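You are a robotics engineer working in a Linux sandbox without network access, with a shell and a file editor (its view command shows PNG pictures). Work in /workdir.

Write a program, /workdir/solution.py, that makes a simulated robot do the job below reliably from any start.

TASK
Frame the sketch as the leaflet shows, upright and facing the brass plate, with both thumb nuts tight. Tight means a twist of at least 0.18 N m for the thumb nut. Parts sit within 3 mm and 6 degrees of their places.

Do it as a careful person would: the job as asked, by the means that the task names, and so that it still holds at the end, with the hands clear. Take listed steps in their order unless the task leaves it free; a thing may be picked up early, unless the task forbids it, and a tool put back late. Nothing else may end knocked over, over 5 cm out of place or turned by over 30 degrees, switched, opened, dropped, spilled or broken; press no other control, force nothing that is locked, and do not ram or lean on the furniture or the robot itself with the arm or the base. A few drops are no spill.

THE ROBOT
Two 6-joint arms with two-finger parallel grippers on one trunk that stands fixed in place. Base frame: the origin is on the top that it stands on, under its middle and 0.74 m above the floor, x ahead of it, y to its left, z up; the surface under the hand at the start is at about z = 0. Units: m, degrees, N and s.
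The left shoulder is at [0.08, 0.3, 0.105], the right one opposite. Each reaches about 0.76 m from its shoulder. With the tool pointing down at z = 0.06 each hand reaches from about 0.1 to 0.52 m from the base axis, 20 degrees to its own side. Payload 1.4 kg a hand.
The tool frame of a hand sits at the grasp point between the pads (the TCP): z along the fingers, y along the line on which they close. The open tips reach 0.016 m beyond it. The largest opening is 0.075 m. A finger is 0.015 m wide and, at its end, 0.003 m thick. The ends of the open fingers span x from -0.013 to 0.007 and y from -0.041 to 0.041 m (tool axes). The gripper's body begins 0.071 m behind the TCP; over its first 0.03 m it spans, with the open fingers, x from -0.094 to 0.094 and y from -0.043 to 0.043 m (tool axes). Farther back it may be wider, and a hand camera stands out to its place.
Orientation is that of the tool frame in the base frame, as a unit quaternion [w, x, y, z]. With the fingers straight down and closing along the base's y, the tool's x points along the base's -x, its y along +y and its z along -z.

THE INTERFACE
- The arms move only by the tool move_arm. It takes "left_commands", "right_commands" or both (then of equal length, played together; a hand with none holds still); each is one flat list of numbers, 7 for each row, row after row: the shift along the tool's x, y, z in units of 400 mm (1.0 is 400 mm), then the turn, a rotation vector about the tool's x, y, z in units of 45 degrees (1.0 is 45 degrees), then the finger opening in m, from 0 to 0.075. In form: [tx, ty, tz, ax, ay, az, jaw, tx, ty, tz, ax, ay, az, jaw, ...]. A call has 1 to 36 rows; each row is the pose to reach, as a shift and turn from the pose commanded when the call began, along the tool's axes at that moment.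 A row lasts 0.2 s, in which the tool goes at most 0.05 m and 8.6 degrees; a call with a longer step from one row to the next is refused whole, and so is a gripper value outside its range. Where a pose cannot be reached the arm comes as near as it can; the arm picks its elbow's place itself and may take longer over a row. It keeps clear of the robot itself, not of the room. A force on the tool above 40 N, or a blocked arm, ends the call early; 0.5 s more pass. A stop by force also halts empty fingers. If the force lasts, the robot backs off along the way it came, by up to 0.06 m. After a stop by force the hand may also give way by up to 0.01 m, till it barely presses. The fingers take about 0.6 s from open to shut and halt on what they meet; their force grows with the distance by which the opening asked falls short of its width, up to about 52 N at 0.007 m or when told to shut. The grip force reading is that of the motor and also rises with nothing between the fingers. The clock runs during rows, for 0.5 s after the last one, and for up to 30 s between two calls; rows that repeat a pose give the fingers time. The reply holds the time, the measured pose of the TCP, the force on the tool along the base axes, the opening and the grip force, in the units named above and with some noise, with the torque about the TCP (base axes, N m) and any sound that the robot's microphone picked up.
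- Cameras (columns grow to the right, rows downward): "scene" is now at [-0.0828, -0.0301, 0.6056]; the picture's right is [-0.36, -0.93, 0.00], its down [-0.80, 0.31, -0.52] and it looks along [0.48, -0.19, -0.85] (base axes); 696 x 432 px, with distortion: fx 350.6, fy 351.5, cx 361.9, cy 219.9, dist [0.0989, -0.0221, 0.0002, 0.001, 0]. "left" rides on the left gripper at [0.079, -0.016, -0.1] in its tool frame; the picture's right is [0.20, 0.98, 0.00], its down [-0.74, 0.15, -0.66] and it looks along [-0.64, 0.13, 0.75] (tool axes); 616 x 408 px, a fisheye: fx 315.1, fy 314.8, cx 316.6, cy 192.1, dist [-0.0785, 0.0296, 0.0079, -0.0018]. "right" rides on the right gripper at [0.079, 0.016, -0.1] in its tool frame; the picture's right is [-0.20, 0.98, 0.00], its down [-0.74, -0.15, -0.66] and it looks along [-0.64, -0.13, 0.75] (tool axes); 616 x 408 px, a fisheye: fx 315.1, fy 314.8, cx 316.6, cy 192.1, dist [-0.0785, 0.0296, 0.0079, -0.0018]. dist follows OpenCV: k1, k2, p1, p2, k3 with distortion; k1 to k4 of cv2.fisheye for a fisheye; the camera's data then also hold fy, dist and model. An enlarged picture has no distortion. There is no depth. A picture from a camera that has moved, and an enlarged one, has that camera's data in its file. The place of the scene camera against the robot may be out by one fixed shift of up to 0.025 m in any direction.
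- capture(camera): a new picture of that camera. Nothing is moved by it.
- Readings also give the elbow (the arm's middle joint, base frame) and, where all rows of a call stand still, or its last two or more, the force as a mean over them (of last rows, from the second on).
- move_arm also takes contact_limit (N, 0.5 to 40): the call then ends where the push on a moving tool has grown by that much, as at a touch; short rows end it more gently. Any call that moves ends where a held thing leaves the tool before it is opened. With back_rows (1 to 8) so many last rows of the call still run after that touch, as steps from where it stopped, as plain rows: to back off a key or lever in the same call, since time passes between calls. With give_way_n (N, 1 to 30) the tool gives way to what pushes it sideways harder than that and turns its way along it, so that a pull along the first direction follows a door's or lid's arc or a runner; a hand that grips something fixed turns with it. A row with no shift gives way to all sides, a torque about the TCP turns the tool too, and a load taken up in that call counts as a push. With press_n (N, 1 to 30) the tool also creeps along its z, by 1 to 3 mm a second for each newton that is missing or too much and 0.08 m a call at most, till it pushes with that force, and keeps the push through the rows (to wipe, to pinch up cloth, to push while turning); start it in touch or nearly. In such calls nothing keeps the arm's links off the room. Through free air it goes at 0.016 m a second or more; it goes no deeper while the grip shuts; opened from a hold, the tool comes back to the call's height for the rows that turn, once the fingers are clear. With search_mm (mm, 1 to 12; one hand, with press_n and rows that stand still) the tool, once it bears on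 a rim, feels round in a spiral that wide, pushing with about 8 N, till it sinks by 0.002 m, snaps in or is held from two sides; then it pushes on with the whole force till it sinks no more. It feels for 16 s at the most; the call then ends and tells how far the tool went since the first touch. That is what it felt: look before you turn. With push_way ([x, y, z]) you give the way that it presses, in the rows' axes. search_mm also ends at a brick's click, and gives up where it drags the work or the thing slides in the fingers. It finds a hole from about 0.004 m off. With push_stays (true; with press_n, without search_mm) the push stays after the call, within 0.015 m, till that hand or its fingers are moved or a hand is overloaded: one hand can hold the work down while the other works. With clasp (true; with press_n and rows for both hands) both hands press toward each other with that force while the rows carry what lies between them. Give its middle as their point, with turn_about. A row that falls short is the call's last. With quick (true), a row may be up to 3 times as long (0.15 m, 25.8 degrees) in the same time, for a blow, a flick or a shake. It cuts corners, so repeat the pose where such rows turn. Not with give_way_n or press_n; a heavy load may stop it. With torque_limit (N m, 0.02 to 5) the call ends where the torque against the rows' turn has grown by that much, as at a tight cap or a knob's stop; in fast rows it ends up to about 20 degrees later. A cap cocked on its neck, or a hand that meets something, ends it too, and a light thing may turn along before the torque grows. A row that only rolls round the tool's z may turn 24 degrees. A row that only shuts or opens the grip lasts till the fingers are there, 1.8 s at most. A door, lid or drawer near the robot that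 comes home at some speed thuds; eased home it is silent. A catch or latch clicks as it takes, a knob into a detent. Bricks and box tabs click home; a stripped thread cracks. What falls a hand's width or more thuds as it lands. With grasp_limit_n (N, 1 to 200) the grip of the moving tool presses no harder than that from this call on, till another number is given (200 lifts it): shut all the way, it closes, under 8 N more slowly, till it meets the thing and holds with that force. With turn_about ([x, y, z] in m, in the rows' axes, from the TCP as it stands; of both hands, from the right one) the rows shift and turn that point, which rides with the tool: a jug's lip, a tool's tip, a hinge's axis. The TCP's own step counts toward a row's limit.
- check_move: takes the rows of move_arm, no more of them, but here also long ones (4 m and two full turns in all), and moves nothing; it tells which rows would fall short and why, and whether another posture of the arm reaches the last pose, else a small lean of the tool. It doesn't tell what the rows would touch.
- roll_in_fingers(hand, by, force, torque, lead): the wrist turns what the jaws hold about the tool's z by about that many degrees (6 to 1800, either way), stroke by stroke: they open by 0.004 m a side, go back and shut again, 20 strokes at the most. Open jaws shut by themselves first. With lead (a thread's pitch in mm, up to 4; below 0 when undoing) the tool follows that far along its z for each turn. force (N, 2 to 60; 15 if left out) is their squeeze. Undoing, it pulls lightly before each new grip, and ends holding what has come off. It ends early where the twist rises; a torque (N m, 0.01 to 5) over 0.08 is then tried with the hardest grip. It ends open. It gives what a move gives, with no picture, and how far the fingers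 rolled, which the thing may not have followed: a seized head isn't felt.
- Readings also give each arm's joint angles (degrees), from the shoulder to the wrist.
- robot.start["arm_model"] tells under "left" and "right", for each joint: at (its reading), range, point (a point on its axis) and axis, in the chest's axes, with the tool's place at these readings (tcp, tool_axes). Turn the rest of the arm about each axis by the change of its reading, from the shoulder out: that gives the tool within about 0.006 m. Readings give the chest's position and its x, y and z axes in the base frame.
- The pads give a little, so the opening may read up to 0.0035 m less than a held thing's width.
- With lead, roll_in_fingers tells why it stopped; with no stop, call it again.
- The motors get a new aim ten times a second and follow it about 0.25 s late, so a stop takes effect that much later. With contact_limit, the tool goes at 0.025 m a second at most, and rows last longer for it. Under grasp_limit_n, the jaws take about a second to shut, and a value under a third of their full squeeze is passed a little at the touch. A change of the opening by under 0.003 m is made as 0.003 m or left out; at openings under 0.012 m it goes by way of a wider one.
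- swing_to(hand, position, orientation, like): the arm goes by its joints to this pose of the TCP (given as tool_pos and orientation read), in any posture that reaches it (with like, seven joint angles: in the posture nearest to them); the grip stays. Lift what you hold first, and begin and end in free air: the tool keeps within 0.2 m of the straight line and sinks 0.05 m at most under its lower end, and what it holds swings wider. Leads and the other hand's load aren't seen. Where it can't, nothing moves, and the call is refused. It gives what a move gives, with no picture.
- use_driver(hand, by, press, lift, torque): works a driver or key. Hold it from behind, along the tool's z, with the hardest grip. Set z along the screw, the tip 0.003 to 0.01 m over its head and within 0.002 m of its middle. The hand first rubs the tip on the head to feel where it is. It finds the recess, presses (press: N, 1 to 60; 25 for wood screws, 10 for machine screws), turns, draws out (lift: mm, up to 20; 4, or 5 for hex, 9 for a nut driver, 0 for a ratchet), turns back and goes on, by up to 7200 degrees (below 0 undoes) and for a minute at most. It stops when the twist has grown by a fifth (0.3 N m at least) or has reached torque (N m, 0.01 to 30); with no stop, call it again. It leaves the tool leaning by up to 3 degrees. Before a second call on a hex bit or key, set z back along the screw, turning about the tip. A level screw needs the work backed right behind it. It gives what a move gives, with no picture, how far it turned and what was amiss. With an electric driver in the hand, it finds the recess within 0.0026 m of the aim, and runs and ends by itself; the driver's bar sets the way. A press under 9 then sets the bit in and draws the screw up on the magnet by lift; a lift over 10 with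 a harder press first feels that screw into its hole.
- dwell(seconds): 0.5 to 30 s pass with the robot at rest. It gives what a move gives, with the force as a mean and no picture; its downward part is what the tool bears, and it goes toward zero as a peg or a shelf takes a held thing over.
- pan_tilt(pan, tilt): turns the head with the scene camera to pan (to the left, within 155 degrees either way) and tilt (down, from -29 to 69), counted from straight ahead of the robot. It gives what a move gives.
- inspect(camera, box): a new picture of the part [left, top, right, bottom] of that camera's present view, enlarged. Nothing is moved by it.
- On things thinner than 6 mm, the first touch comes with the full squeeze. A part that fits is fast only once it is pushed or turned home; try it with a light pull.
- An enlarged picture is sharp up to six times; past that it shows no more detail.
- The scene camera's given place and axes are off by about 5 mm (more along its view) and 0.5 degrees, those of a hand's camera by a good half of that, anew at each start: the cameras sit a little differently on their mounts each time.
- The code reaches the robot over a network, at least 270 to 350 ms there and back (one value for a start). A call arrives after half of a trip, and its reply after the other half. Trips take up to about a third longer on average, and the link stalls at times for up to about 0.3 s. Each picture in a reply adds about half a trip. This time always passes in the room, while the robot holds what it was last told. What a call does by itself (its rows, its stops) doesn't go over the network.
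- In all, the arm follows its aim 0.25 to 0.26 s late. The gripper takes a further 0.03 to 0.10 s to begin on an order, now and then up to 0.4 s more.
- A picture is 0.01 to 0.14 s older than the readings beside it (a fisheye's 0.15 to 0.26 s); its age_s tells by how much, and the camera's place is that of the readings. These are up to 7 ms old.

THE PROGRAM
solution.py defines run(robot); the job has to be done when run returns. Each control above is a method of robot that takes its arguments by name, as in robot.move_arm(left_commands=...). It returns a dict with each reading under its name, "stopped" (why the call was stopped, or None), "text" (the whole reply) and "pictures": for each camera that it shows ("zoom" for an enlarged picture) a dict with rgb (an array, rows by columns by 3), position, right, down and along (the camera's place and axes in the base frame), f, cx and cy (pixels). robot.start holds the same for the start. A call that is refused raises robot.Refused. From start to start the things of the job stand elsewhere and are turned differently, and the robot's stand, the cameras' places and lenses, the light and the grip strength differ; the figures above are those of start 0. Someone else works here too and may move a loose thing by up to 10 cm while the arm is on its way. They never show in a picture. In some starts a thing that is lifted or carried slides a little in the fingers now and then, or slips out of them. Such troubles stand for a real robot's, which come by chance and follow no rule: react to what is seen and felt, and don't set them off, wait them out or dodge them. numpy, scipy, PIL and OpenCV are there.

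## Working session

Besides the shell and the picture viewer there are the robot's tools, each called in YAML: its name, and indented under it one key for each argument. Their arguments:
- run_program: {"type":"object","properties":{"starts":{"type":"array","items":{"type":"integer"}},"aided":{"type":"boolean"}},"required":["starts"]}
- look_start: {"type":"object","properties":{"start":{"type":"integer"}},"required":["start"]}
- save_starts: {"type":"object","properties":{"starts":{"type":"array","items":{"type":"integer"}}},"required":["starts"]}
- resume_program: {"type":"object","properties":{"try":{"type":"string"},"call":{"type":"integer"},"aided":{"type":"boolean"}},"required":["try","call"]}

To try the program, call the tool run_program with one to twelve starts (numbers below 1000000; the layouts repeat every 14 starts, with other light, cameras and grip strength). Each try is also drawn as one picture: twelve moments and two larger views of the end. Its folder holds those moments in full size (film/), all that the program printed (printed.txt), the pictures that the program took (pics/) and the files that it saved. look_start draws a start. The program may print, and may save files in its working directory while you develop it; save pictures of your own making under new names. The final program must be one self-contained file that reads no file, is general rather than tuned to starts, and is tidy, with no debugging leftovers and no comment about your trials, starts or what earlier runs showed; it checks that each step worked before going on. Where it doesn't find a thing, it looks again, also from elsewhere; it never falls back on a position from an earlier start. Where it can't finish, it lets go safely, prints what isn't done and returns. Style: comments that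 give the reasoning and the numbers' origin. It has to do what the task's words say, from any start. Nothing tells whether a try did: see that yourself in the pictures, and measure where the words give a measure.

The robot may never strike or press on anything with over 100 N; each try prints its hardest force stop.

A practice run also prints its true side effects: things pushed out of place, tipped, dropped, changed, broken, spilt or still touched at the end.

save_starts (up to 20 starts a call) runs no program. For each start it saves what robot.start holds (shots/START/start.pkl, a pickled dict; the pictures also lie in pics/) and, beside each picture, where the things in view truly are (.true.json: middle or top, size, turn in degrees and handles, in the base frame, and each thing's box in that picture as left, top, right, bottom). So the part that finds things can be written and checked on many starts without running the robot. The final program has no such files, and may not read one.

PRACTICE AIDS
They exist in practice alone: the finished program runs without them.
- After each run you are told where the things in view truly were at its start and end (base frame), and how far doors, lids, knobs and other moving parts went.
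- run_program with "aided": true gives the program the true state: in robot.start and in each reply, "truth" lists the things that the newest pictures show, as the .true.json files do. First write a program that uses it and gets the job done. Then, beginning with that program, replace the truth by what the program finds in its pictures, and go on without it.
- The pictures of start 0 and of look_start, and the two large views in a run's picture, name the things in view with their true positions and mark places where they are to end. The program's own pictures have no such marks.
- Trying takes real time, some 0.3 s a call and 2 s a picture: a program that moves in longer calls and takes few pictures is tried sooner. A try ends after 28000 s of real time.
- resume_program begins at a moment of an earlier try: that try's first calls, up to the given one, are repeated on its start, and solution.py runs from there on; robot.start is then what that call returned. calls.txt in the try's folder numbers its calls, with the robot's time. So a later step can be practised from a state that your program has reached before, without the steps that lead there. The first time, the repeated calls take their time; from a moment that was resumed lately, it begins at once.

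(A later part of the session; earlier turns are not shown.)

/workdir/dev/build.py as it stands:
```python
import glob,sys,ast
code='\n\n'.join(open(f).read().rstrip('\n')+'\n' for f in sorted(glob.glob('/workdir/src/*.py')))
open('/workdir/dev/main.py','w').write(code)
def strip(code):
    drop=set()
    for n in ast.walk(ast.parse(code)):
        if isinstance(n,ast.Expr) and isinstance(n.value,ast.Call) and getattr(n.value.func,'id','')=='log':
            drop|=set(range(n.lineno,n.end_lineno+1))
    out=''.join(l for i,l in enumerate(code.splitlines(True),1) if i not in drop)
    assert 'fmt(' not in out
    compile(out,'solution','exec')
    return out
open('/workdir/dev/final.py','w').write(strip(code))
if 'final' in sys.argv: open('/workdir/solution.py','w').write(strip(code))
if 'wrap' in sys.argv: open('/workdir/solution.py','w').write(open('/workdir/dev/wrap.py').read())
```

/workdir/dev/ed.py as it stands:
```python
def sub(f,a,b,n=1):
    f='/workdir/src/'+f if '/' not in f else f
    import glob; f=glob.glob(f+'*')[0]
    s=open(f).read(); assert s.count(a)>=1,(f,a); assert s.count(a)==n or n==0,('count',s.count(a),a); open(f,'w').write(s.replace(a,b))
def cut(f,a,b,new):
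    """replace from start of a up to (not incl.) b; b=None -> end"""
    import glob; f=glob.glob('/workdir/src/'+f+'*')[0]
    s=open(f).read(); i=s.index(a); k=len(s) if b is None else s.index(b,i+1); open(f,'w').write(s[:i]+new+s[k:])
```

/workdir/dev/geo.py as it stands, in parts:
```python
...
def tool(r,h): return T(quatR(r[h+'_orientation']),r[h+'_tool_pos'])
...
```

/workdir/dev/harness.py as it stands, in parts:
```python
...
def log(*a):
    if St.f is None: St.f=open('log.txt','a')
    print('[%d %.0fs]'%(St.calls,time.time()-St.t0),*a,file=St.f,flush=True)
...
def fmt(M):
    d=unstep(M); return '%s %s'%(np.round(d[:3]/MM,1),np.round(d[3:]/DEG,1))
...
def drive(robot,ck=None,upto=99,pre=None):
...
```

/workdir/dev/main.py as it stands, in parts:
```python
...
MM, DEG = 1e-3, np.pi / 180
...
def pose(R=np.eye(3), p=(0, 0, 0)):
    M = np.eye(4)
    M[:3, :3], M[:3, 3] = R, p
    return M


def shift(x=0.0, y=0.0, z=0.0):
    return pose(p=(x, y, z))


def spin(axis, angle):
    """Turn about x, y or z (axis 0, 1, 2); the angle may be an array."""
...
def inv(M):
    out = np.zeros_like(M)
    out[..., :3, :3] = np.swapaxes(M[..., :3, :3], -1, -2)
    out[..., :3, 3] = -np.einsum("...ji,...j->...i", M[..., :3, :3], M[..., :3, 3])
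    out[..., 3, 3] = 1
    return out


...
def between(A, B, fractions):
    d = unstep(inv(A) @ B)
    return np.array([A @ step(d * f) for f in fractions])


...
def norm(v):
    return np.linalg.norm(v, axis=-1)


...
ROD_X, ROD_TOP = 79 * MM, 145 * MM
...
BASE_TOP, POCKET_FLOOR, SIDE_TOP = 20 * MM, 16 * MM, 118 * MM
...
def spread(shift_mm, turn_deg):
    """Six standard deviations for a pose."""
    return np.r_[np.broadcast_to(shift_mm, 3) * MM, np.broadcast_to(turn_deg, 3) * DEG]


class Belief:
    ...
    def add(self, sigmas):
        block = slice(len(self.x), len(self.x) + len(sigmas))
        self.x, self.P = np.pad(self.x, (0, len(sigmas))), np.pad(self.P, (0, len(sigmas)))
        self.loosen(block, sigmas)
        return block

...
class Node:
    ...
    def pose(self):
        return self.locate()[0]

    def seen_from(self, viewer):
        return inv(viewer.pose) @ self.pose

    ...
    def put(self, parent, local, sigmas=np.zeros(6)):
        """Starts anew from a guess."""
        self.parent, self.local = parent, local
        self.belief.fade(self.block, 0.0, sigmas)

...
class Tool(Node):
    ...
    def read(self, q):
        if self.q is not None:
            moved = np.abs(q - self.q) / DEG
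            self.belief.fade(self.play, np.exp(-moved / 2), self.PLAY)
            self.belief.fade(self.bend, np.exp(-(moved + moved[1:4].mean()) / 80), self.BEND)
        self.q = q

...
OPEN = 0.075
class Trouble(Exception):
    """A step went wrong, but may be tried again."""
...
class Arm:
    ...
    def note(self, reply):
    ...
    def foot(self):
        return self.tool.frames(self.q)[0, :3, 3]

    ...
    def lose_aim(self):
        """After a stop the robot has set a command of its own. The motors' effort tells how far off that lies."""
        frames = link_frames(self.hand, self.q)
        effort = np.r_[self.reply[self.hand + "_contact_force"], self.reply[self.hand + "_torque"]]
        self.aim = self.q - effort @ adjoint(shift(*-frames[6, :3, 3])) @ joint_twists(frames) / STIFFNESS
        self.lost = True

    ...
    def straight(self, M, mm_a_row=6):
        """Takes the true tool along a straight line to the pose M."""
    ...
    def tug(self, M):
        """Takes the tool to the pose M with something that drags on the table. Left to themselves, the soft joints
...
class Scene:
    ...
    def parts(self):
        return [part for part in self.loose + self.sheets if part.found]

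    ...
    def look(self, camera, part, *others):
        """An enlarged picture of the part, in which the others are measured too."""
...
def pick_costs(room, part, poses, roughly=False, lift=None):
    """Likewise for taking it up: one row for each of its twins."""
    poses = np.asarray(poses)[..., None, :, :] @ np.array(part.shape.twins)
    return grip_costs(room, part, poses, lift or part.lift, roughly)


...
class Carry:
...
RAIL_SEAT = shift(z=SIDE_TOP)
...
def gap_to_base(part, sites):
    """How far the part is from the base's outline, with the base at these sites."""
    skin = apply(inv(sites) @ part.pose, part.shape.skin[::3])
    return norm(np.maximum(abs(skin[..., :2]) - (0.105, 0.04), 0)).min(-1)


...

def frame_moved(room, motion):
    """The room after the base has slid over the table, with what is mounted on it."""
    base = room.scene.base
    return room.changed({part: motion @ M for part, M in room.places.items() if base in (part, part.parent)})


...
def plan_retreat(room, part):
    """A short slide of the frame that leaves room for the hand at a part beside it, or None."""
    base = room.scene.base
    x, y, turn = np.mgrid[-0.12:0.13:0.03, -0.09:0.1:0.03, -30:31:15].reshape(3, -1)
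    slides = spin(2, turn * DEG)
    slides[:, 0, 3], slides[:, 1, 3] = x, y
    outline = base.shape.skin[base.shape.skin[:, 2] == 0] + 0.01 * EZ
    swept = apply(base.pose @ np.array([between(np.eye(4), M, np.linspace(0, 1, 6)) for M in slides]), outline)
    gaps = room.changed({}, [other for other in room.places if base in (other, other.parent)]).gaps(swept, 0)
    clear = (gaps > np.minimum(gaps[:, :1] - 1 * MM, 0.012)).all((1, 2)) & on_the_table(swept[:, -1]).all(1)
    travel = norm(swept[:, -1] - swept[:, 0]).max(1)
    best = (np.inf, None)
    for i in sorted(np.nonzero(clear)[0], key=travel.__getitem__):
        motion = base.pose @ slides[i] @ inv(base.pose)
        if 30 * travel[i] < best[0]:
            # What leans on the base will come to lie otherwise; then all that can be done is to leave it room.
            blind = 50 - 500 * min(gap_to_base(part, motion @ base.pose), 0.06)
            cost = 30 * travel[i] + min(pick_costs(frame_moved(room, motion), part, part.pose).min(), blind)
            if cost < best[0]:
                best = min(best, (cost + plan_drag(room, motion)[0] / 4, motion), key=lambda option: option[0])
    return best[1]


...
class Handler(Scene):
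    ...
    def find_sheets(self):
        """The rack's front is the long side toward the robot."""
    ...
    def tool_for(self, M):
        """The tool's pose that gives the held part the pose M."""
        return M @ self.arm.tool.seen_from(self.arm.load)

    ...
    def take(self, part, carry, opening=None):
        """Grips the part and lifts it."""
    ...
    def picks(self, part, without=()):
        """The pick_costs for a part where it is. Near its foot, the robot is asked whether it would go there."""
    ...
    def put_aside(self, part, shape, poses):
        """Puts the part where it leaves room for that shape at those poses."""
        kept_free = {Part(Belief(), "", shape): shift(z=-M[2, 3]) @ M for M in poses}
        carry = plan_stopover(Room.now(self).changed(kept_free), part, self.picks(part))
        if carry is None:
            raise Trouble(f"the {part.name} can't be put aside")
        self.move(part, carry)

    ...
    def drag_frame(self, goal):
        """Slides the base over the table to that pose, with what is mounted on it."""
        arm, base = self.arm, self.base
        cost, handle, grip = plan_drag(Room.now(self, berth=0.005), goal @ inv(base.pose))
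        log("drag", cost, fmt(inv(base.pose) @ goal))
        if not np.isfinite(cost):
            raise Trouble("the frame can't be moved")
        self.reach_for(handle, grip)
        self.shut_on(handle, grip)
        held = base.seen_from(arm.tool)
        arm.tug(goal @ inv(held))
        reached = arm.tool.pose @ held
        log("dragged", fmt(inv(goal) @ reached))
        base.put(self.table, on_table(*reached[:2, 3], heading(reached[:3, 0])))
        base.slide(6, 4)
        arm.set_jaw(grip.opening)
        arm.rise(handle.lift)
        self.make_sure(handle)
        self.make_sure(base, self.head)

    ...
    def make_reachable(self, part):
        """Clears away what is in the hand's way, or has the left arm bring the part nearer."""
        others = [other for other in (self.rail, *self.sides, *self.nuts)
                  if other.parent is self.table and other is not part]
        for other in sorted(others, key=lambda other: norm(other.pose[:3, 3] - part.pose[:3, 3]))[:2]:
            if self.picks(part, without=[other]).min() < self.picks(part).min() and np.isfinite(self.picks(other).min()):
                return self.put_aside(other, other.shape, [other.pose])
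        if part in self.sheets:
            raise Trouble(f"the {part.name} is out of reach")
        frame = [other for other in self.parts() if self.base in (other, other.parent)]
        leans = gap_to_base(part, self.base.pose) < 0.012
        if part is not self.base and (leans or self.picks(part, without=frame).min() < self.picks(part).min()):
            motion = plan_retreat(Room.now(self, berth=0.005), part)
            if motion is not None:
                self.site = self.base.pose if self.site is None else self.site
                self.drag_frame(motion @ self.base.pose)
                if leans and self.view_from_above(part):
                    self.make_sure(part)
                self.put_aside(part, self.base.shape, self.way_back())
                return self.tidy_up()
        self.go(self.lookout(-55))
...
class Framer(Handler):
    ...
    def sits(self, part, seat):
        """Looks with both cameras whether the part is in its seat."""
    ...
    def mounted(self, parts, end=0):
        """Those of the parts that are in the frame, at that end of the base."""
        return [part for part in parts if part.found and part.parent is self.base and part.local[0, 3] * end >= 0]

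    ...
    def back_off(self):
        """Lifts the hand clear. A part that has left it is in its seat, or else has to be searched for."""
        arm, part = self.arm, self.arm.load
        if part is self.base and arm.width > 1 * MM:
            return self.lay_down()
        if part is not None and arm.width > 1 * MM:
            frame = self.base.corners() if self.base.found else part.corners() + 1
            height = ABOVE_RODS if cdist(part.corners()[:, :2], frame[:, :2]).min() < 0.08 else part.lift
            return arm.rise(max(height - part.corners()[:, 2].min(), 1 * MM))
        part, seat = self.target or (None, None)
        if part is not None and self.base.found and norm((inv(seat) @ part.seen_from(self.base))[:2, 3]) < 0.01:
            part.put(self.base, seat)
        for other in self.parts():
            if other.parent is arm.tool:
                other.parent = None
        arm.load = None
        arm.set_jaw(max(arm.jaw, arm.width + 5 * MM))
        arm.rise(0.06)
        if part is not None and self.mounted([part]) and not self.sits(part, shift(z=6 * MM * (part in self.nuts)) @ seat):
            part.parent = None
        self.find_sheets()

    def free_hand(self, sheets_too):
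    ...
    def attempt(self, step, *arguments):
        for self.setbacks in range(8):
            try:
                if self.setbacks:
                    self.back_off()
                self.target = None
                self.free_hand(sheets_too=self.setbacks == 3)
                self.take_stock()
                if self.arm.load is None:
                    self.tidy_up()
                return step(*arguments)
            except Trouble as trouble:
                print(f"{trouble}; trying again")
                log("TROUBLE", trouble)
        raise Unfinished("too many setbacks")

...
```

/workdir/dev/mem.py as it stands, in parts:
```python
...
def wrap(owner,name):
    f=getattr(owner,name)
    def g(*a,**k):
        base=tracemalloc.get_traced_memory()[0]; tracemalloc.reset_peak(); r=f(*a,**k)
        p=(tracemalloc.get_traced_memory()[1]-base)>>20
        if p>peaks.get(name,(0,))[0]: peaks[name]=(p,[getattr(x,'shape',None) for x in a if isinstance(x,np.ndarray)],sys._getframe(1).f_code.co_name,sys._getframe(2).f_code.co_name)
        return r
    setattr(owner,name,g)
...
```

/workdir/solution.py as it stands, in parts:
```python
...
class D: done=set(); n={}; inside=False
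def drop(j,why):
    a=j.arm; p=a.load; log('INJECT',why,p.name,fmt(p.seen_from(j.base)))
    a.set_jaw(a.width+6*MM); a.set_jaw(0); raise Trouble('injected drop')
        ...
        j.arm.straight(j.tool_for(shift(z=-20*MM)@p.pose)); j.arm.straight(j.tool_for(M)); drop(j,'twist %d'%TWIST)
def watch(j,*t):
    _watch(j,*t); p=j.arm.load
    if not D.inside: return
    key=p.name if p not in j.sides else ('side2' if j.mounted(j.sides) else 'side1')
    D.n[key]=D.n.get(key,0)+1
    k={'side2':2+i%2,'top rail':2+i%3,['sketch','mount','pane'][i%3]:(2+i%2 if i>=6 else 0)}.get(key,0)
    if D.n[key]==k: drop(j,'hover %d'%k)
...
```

View /tmp/a.png

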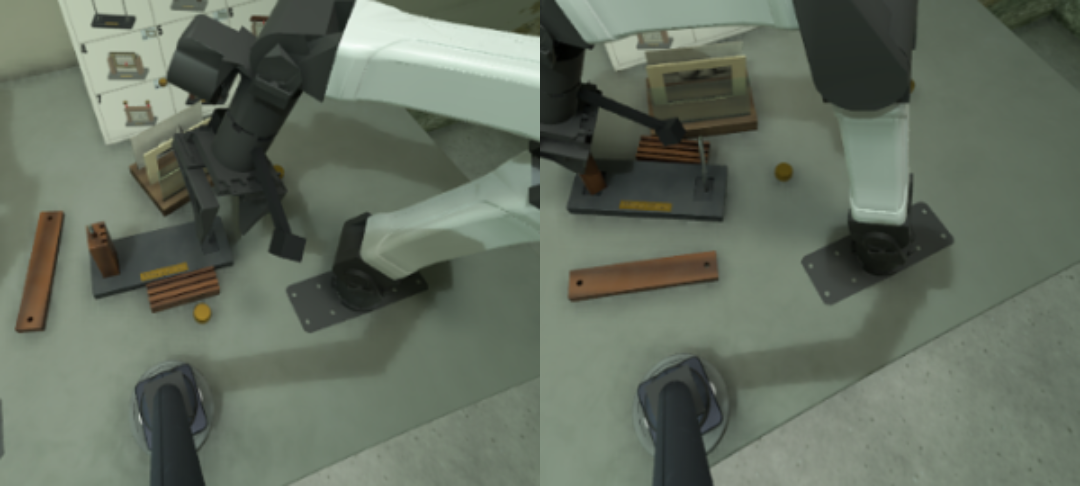

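```bash
cd /workdir && python - <<'EOF'
import sys; sys.path.insert(0,'dev')
from ed import *
sub('90','''        if part is not None and self.mounted([part]) and not self.sits(part, shift(z=6 * MM * (part in self.nuts)) @ seat):
            part.parent = None
        self.find_sheets()
''','''        if part is not None and self.mounted([part]):
            self.check_landing(part, seat)
        self.find_sheets()

    def check_landing(self, part, seat):
        """For a part that has dropped over its seat. A side that lies turned on its pocket's rim looks much
        like one that sits, so it is always fitted anew. A rail that has jammed on the rods is taken off again."""
        if part not in self.sides and self.sits(part, shift(z=6 * MM * (part in self.nuts)) @ seat):
            return
        for left, right in np.array([(13, 13), (4, 23), (23, 4)]) * MM if part is self.rail else ():
            jammed = shift(z=(left + right) / 2) @ seat
            jammed[:3, :3] = spin(1, (left - right) / (2 * ROD_X))[:3, :3] @ seat[:3, :3]
            part.put(self.base, jammed, spread((1, 1.5, 5), (4, 3, 1)))
            if self.look(self.head, part, self.base) and self.look(self.arm.camera, part) is not False:
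                log("jammed", fmt(inv(seat) @ part.seen_from(self.base)))
                return self.take(part, Carry(0, np.eye(4), self.grip, seat))
        part.parent = None
''')
sub('80','''        for other in sorted(others, key=lambda other: norm(other.pose[:3, 3] - part.pose[:3, 3]))[:2]:
            if self.picks(part, without=[other]).min() < self.picks(part).min() and np.isfinite(self.picks(other).min()):
                return self.put_aside(other, other.shape, [other.pose])
        if part in self.sheets:
            raise Trouble(f"the {part.name} is out of reach")
        frame = [other for other in self.parts() if self.base in (other, other.parent)]
        leans = gap_to_base(part, self.base.pose) < 0.012
        if part is not self.base and (leans or self.picks(part, without=frame).min() < self.picks(part).min()):
''','''        nearest = sorted(others, key=lambda other: norm(other.pose[:3, 3] - part.pose[:3, 3]))[:2]
        frame = [other for other in self.parts() if self.base in (other, other.parent)]

        def cost(*without):
            return self.picks(part, without).min()

        for also, other in itertools.product([[], frame], nearest):   # it may lie between the frame and another part
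            if cost(other, *also) < cost(*also) and np.isfinite(self.picks(other).min()):
                return self.put_aside(other, other.shape, [other.pose])
        if part in self.sheets:
            raise Trouble(f"the {part.name} is out of reach")
        leans = gap_to_base(part, self.base.pose) < 0.012
        if part is not self.base and (leans or cost(*frame) < cost()):
''')
sub('70','np.mgrid[-0.12:0.13:0.03, -0.09:0.1:0.03, -30:31:15]','np.mgrid[-0.12:0.13:0.03, -0.09:0.1:0.015, -30:31:10]')
sub('70','for i in sorted(np.nonzero(clear)[0], key=travel.__getitem__):','for i in sorted(np.nonzero(clear & (travel > 1 * MM))[0], key=travel.__getitem__):')
EOF
cp dev/wrap.py dev/wrap_inject.py
ls runs/076_start237/ck_*; grep -n "^22[4-9] \|^23[0-2] " runs/076_start237/calls.txt
cat > dev/wrap.py <<'EOF'
import sys,glob; sys.path.insert(0,'/workdir/dev')
from harness import *
def run(robot):
    def pre(j):
        for a in(j.arm,j.idle_arm): a.note(robot.start); a.lose_aim(); a.jaw=min(a.width,OPEN)
        for x in j.sides:
            if x.parent is j.table: x.parent=None
    drive(robot,glob.glob('/workdir/runs/076_start237/ck_*_s2.pkl')[0].split('runs/')[1],upto=3,pre=pre)
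EOF
python dev/build.py wrap; python dev/lint.py
```

```text
runs/076_start237/ck_189_s2.pkl
runs/076_start237/ck_22_survey.pkl
runs/076_start237/ck_48_s1.pkl
224:224 540.0 s move_arm
225:225 543.2 s move_arm
226:226 545.0 s move_arm
227:227 548.7 s move_arm
228:228 549.0 s inspect
229:229 550.0 s inspect
230:230 550.6 s inspect
231:231 551.2 s inspect
232:232 551.8 s inspect
```

resume_program:
  try: "076_start237"
  call: 228
  aided: true

```text
start 237: the program ran to its end; ended at 1289 s after 329 calls; force stops 0; side effects: none; picture: runs/077_start237/film.png
truly, at the start (base frame, m): frame base middle [0.19, -0.1, 0.073], turned -99.0 degrees; frame side middle [0.329, -0.316, 0.051], turned -21.0 degrees; frame side middle [0.389, -0.367, 0.051], turned -34.0 degrees; ball and cone sketch middle [0.384, -0.115, 0.053], turned -73.0 degrees; window mount middle [0.346, -0.126, 0.053], turned -73.0 degrees; acrylic pane middle [0.308, -0.138, 0.053], turned -73.0 degrees; top rail middle [0.247, 0.132, 0.007], turned 163.0 degrees; thumb nut middle [0.1, -0.073, 0.009], turned 51.0 degrees; thumb nut middle [0.281, -0.276, 0.009], turned 174.0 degrees; manikin chest middle [0.301, 0.36, 0.05], turned -90.0 degrees; framing leaflet middle [0.552, -0.213, 0.133], turned -88.0 degrees; manikin forearm middle [0.231, 0.327, 0.052], turned -90.0 degrees; manikin forearm middle [0.231, 0.397, 0.052], turned -90.0 degrees; sheet rack middle [0.344, -0.127, 0.012], turned -73.0 degrees; manikin thigh middle [0.301, 0.475, 0.05], turned -90.0 degrees; peg board middle [0.233, 0.4, 0.021], turned -90.0 degrees
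truly, at the end (base frame, m): frame base middle [0.202, -0.04, 0.073], turned -96.0 degrees; frame side middle [0.238, -0.423, 0.012], turned -176.0 degrees; frame side middle [0.21, 0.035, 0.067], turned 84.0 degrees; ball and cone sketch middle [0.384, -0.115, 0.053], turned -73.0 degrees; window mount middle [0.346, -0.126, 0.053], turned -73.0 degrees; acrylic pane middle [0.308, -0.138, 0.053], turned -73.0 degrees; top rail middle [0.247, 0.132, 0.007], turned 163.0 degrees; thumb nut middle [0.322, -0.372, 0.009], turned 176.0 degrees; thumb nut middle [0.281, -0.276, 0.009], turned 174.0 degrees; manikin chest middle [0.301, 0.36, 0.05], turned -90.0 degrees; manikin forearm middle [0.231, 0.327, 0.052], turned -90.0 degrees; manikin forearm middle [0.231, 0.397, 0.052], turned -90.0 degrees; manikin thigh middle [0.301, 0.475, 0.05], turned -90.0 degrees; peg board middle [0.233, 0.4, 0.021], turned -90.0 degrees; manikin shin middle [0.238, 0.475, 0.05], turned -90.0 degrees; manikin leaflet middle [0.519, 0.59, 0.133], turned -90.0 degrees
```

```bash
cd /workdir && grep -v "   see \|opening\|WIDER\|asked\|move_arm" runs/077_start237/log.txt | cut -c1-170 | head -50
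```

```text
[189 213s] STEP second side
[212 238s]   confirm scene side True [144. -76.   0.] [ 0.  0. 84.] rests 3 e1502/q0.89/s1/c1.00 e1498/q0.89/s1/c1.00 e597/q0.90/s0/c1.00 e591/q0.89/s0/c1.00
[212 250s] plan inf [ 0.  0. 82.] [  -0. -124.   -0.] None
[223 263s] down [-0.5 -2.  -0.2] [ 0.4  0.  -0.4]
[225 265s] width 0.0244 58.8
[232 284s] on spot [1.6 0.5 0.6] [-0.  -0.4  0.3]
[235 290s]   confirm right thumb nut True [ 328.  -388.9    0. ] [0. 0. 0.] rests 3 e458/q0.89/s0/c1.00 e192/q0.65/s1/c1.00 e160/q0.68/s0/c1.00 e143/q0.64/s2/c1.00
[236 303s] plan inf [ 0.  0. 82.] [  -0. -124.   -0.] None
[248 309s] drag 0.4169214196453801 [-0. 15. -0.] [-0.  0. -0.]
[252 314s] down [-0.9  0.4  2.8] [ 0.2 -0.2 -0.1]
[254 316s] width 0.0351 58.4
[255 319s] tugged [ 4.63 -0.51 -0.01] [-3.9, -0.2, 0.1] 0.0351
[256 320s] dragged [ -0.3 -10.3   0.1] [-1.7  0.1 -0.7]
[262 341s] TROUBLE the side can't be put aside
[281 352s] drag 0.41392097756842205 [-0. 15. -0.] [ 0. -0.  0.]
[284 355s] down [0.2 0.3 2.4] [ 0.1 -0.1 -0.4]
[286 357s] width 0.0351 59.0
[287 361s] tugged [ 5.93 -0.31 -0.96] [-5.6, -0.3, 1.1] 0.0351
[288 361s] dragged [ -0.7 -13.    0.8] [-2.1  0.3 -0.5]
[294 382s] TROUBLE the side can't be put aside
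[313 393s] drag 0.4106346138734376 [ 0. 15.  0.] [ 0. -0.  0.]
[316 397s] down [1.  0.1 3.3] [-0.   0.1 -0.3]
[318 399s] width 0.0351 58.4
[319 402s] tugged [ 4.26 -0.2  -0.33] [-4.2, -1.3, -0.3] 0.0351
[320 403s] dragged [ -0.3 -10.7   0.3] [-1.7  0.2 -0.8]
[326 424s] TROUBLE the side can't be put aside
[345 436s] drag 0.4361403278505301 [60. 15.  0.] [-0.  0. 10.]
[348 440s] down [0.1 0.3 3.8] [-0.   0.1 -0.4]
[350 442s] width 0.0352 59.0
[351 446s] tugged [ 5.25 -3.1  -0.14] [-0.6, 4.2, 0.9] 0.0351
[352 447s] dragged [-8.3 -6.8 -1.2] [-1.2  1.5  0.8]
[358 468s] TROUBLE the side can't be put aside
[378 479s] drag 0.44883310025993645 [30. -0.  0.] [  0.  -0. -10.]
[381 483s] down [0.7 1.9 2.4] [-0.1  0.3 -0.3]
[383 485s] width 0.0351 59.0
[384 489s] tugged [-9.32 -6.28 -0.41] [2.2, 3.5, -0.2] 0.0351
[386 493s] tugged [ 2.06 -3.27 -0.24] [3.8, 4.1, -0.4] 0.0351
[387 494s] dragged [-8.  -1.2 -1.1] [-0.2  1.5  1. ]
[393 515s] TROUBLE the side can't be put aside
[415 529s] drag 0.47523502198682466 [90.  0.  0.] [ 0. -0.  0.]
[418 533s] down [ 1.5 -0.3  2.4] [-0.   0.2 -0.3]
[420 535s] width 0.0353 59.2
[421 539s] tugged [ 1.19 -1.2   0.23] [-1.1, 4.0, -0.1] 0.0352
[422 540s] dragged [-5.  -1.6 -0.8] [-0.5  0.8  0.6]
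[429 559s] down [-0.9  0.8  2. ] [-0.1 -0.2 -0.1]
[431 561s] width 0.0351 59.2
[434 568s] TROUBLE stopped in row 10 (right hand): the held thing left the tool; the commanded pose is now the measured one
[457 592s]   confirm scene side True [176. -72.   0.] [ 0.  0. 66.] rests 3 e587/q0.60/s0/c1.00 e580/q0.91/s0/c1.00 e133/q0.52/s2/c0.95 e60/q0.45/s0/c1.00
[463 609s] down [ 0.3 -0.3  2.4] [-0.2 -0.1  0. ]
[465 611s] width 0.0235 59.3
```

```bash
cd /workdir && python - <<'EOF'
import sys; sys.path.insert(0,'dev')
from ed import *
sub('70','clear & (travel > 1 * MM)','clear & (travel > SHORTFALL)')
sub('70','''            cost = 30 * travel[i] + min(pick_costs(frame_moved(room, motion), part, part.pose).min(), blind)
''','''            short = between(base.pose, motion @ base.pose, np.array([1 - SHORTFALL / travel[i]]))[0] @ inv(base.pose)
            pick = max(pick_costs(frame_moved(room, M), part, part.pose).min() for M in (short, motion))
            cost = 30 * travel[i] + min(pick, blind)
''')
sub('70','''def frame_moved(room, motion):''','''SHORTFALL = 14 * MM   # of a slide, since the arm and the grip give before the base follows


def frame_moved(room, motion):''')
sub('90','for self.setbacks in range(8):','for self.setbacks in range(12):')
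EOF
grep -n "def tug" -A16 src/50_arm.py; python dev/build.py wrap; python dev/lint.py
```

```text
237:    def tug(self, M):
238-        """Takes the tool to the pose M with something that drags on the table. Left to themselves, the soft joints
239-        would yield so as to press that down, so they get the lead of a level pull, which grows until it is enough."""
240-        for newtons in (4, 6, 8, 10):
241-            way = (M - self.tool.pose)[:3, 3] * (1, 1, 0)
242-            if norm(way) > 0.01:
243-                path = self.tool.readings_for(between(self.tool.pose, M, np.linspace(0, 1, 20)))
244-                self.follow(path + newtons * way / norm(way) @ self.point_slopes(M[:3, 3]) / STIFFNESS)
245-                log("tugged", (M - self.tool.pose)[:3, 3] / MM, self.reply["right_contact_force"], self.width)
246-                self.play([self.q] * 3)
247-
248-    def rise(self, height):
249-        """Straight up by that much, or as far as the joints allow."""
250-        path = self.tool.readings_for(np.array([shift(z=z) @ self.tool.pose for z in np.linspace(0, height, 10)[1:]]))
251-        path = path[np.minimum.accumulate(range_left(path)) > min(range_left(self.q) - 1.5 * DEG, 0)]
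252-        if len(path):
253-            with contextlib.suppress(FellShort):
```

resume_program:
  try: "076_start237"
  call: 228
  aided: true

```text
start 237: the program ran to its end; ended at 1231 s after 381 calls; force stops 0; side effects: none; picture: runs/078_start237/film.png
truly, at the start (base frame, m): frame base middle [0.19, -0.1, 0.073], turned -99.0 degrees; frame side middle [0.329, -0.316, 0.051], turned -21.0 degrees; frame side middle [0.389, -0.367, 0.051], turned -34.0 degrees; ball and cone sketch middle [0.384, -0.115, 0.053], turned -73.0 degrees; window mount middle [0.346, -0.126, 0.053], turned -73.0 degrees; acrylic pane middle [0.308, -0.138, 0.053], turned -73.0 degrees; top rail middle [0.247, 0.132, 0.007], turned 163.0 degrees; thumb nut middle [0.1, -0.073, 0.009], turned 51.0 degrees; thumb nut middle [0.281, -0.276, 0.009], turned 174.0 degrees; manikin chest middle [0.301, 0.36, 0.05], turned -90.0 degrees; framing leaflet middle [0.552, -0.213, 0.133], turned -88.0 degrees; manikin forearm middle [0.231, 0.327, 0.052], turned -90.0 degrees; manikin forearm middle [0.231, 0.397, 0.052], turned -90.0 degrees; sheet rack middle [0.344, -0.127, 0.012], turned -73.0 degrees; manikin thigh middle [0.301, 0.475, 0.05], turned -90.0 degrees; peg board middle [0.233, 0.4, 0.021], turned -90.0 degrees
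truly, at the end (base frame, m): frame base middle [0.204, -0.063, 0.073], turned -93.0 degrees; frame side middle [0.138, -0.058, 0.012], turned -164.0 degrees; frame side middle [0.207, 0.012, 0.067], turned 87.0 degrees; ball and cone sketch middle [0.384, -0.115, 0.053], turned -73.0 degrees; window mount middle [0.346, -0.126, 0.053], turned -73.0 degrees; acrylic pane middle [0.308, -0.138, 0.053], turned -73.0 degrees; top rail middle [0.247, 0.132, 0.007], turned 163.0 degrees; thumb nut middle [0.321, -0.372, 0.009], turned 176.0 degrees; thumb nut middle [0.281, -0.276, 0.009], turned 174.0 degrees; manikin forearm middle [0.231, 0.327, 0.052], turned -90.0 degrees; manikin chest middle [0.301, 0.36, 0.05], turned -90.0 degrees; manikin forearm middle [0.231, 0.397, 0.052], turned -90.0 degrees; manikin upper arm middle [0.163, 0.363, 0.033], turned -90.0 degrees; peg board middle [0.233, 0.4, 0.021], turned -90.0 degrees; manikin thigh middle [0.301, 0.475, 0.05], turned -90.0 degrees; manikin shin middle [0.238, 0.475, 0.05], turned -90.0 degrees
```

```bash
cd /workdir && grep "drag\|TROUBLE\|DONE\|UNFIN\|CRASH\|seated\|on spot" runs/078_start237/log.txt | cut -c1-130 | head -40
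```

```text
[232 68s] on spot [ 1.  -0.7  0.5] [-0.4 -0.1  0.4]
[248 93s] drag 0.419138590606165 [ 0. 15. -0.] [-0. -0. -0.]
[256 105s] dragged [ -0.  -10.3   0.4] [-1.8  0.1 -0.5]
[262 125s] TROUBLE the side can't be put aside
[281 136s] drag 0.4137379318404151 [ 0. 15.  0.] [-0.  0.  0.]
[289 147s] dragged [ -0.4 -12.8   0.7] [-2.2  0.2 -0.6]
[295 169s] TROUBLE the side can't be put aside
[314 180s] drag 0.4109910216330409 [ 0. 15.  0.] [-0.  0.  0.]
[321 191s] dragged [ -0.2 -12.9   0.3] [-2.1  0.  -0.4]
[327 211s] TROUBLE the side can't be put aside
[346 222s] drag 0.4128150930538401 [30. 15.  0.] [ 0. -0.  0.]
[354 233s] dragged [-9.7 -2.9 -2.1] [-0.4  1.6 -0.2]
[360 255s] TROUBLE the side can't be put aside
[383 268s] drag 0.43450689447191604 [-0.  0. -0.] [ 0. -0. 10.]
[390 279s] dragged [ -1.2 -10.3  -0.5] [-1.3  0.1 -1.5]
[394 299s] TROUBLE the side can't be put aside
[414 313s] drag 0.4437560189524353 [ 0. 15.  0.] [ 0. -0. -0.]
[421 322s] dragged [ -0.8 -13.7   0.7] [-2.3  0.1 -0.4]
[427 344s] TROUBLE the side can't be put aside
[455 370s] TROUBLE the side is out of reach
[478 386s] TROUBLE the side is out of reach
[501 401s] TROUBLE the side is out of reach
[524 416s] TROUBLE the side is out of reach
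[547 432s] TROUBLE the side is out of reach
[570 448s] TROUBLE the side is out of reach
[570 448s] UNFINISHED too many setbacks
```

```bash
cd /workdir && python - <<'EOF'
import sys; sys.path.insert(0,'dev')
from ed import *
sub('70','clear & (travel > SHORTFALL)','clear & (travel > 1 * MM)')
sub('70','''            short = between(base.pose, motion @ base.pose, np.array([1 - SHORTFALL / travel[i]]))[0] @ inv(base.pose)
            pick = max(pick_costs(frame_moved(room, M), part, part.pose).min() for M in (short, motion))
            cost = 30 * travel[i] + min(pick, blind)
''','''            cost = 30 * travel[i] + min(pick_costs(frame_moved(room, motion), part, part.pose).min(), blind)
''')
sub('70','''SHORTFALL = 14 * MM   # of a slide, since the arm and the grip give before the base follows


def frame_moved''','def frame_moved')
sub('80','''        arm.tug(goal @ inv(held))
''','''        way = (goal @ inv(held) - arm.tool.pose)[:3, 3]
        # The arm and the grip give by about a centimetre before the base follows.
        arm.tug(shift(*way * min(0.01 / norm(way), 1)) @ goal @ inv(held))
''')
EOF
python dev/build.py wrap; python dev/lint.py
```

```text
(no output)
```

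resume_program:
  try: "076_start237"
  call: 228
  aided: true

```text
start 237: the program ran to its end; ended at 1087 s after 221 calls; force stops 0; side effects: none; picture: runs/079_start237/film.png
truly, at the start (base frame, m): frame base middle [0.19, -0.1, 0.073], turned -99.0 degrees; frame side middle [0.329, -0.316, 0.051], turned -21.0 degrees; frame side middle [0.389, -0.367, 0.051], turned -34.0 degrees; ball and cone sketch middle [0.384, -0.115, 0.053], turned -73.0 degrees; window mount middle [0.346, -0.126, 0.053], turned -73.0 degrees; acrylic pane middle [0.308, -0.138, 0.053], turned -73.0 degrees; top rail middle [0.247, 0.132, 0.007], turned 163.0 degrees; thumb nut middle [0.1, -0.073, 0.009], turned 51.0 degrees; thumb nut middle [0.281, -0.276, 0.009], turned 174.0 degrees; manikin chest middle [0.301, 0.36, 0.05], turned -90.0 degrees; framing leaflet middle [0.552, -0.213, 0.133], turned -88.0 degrees; manikin forearm middle [0.231, 0.327, 0.052], turned -90.0 degrees; manikin forearm middle [0.231, 0.397, 0.052], turned -90.0 degrees; sheet rack middle [0.344, -0.127, 0.012], turned -73.0 degrees; manikin thigh middle [0.301, 0.475, 0.05], turned -90.0 degrees; peg board middle [0.233, 0.4, 0.021], turned -90.0 degrees
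truly, at the end (base frame, m): frame base middle [0.211, -0.043, 0.073], turned -91.0 degrees; frame side middle [0.209, -0.119, 0.067], turned -90.0 degrees; frame side middle [0.212, 0.033, 0.067], turned 88.0 degrees; ball and cone sketch middle [0.384, -0.115, 0.053], turned -73.0 degrees; window mount middle [0.346, -0.126, 0.053], turned -73.0 degrees; acrylic pane middle [0.308, -0.138, 0.053], turned -73.0 degrees; top rail middle [0.247, 0.132, 0.007], turned 163.0 degrees; thumb nut middle [0.323, -0.373, 0.009], turned 178.0 degrees; thumb nut middle [0.281, -0.276, 0.009], turned 174.0 degrees; manikin chest middle [0.301, 0.36, 0.05], turned -90.0 degrees; manikin forearm middle [0.231, 0.327, 0.052], turned -90.0 degrees; sheet rack middle [0.344, -0.127, 0.012], turned -73.0 degrees; manikin forearm middle [0.231, 0.397, 0.052], turned -90.0 degrees; manikin thigh middle [0.301, 0.475, 0.05], turned -90.0 degrees; peg board middle [0.233, 0.4, 0.021], turned -90.0 degrees; manikin shin middle [0.238, 0.475, 0.05], turned -90.0 degrees
```

```bash
cd /workdir && grep "drag\|tugged\|TROUBLE\|DONE\|UNFIN\|CRASH\|seated\|on spot" runs/079_start237/log.txt | cut -c1-110 | head -30
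```

```text
[232 76s] on spot [2.5 0.5 0.8] [-0.  -0.6  0.2]
[248 105s] drag 0.4174129522020935 [ 0. 15.  0.] [ 0. -0. -0.]
[255 116s] tugged [ 7.98 -0.58 -0.6 ] [-4.3, -0.2, 0.1] 0.0351
[256 117s] dragged [0.7 0.2 0.3] [-1.3 -0.1 -2. ]
[262 141s] TROUBLE the side can't be put aside
[282 155s] drag 0.42794297577151685 [0. 0. 0.] [-0. -0. 10.]
[289 166s] tugged [ 5.34 -0.88  0.01] [2.5, 0.1, 1.0] 0.0351
[290 167s] dragged [ -2.2 -14.4  -0.1] [-0.3  0.2  0.3]
[296 190s] TROUBLE the side can't be put aside
[316 204s] drag 0.44247406173287335 [-0. 15.  0.] [-0.  0. -0.]
[323 214s] tugged [11.52  0.77 -1.36] [-6.1, -1.2, -0.2] 0.0351
[324 215s] dragged [0.6 3.5 0.6] [-0.8 -0.2 -1.4]
[344 259s] on spot [ 0.4 -0.7  4.6] [-0.2 -0.5 -0.2]
[347 263s] drag 0.42977121298987053 [  0.8 -18.5   0.1] [-0.   0.  -5.1]
[354 274s] tugged [-5.09 -1.35 -1.1 ] [3.0, -1.1, 0.5] 0.0351
[355 275s] dragged [-1.5  4.3  1. ] [2.5 0.5 2.9]
[373 303s] on spot [1.2 4.3 0.6] [ 0.3 -0.8  0.3]
[410 364s] seated [True, True] [0.6 0.5 0.2] [ 0.3 -0.1  0. ]
[410 364s] DONE
```

```bash
cd /workdir && python - <<'EOF'
s=open('dev/wrap_inject.py').read()
s=s.replace('''def watch(j,*t):''','''    if p is j.rail and i%2 and 'jam' not in D.done:
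        D.done.add('jam'); e=1 if i%4==1 else -1; foot=shift(e*ROD_X)
        j.arm.straight(j.tool_for(j.base.pose@shift(z=ROD_TOP-SIDE_TOP-10*MM)@pose(p=RAIL_SEAT[:3,3])@spin(2,np.pi*(p.seen_from(j.base)[0,0]<0))))
        M=p.pose@foot@spin(1,e*5.5*DEG)@inv(foot); j.arm.straight(j.tool_for(M))
        j.arm.straight(j.tool_for(M@foot@spin(2,1.3*DEG)@inv(foot))); drop(j,'jam')
def watch(j,*t):''')
s=s.replace("'top rail':2+i%3,","'top rail':0 if i%2 else 1+(i//2)%2,")
open('dev/wrap.py','w').write(s); open('dev/wrap_inject.py','w').write(s)
EOF
python dev/build.py wrap
```

```text
(no output)
```

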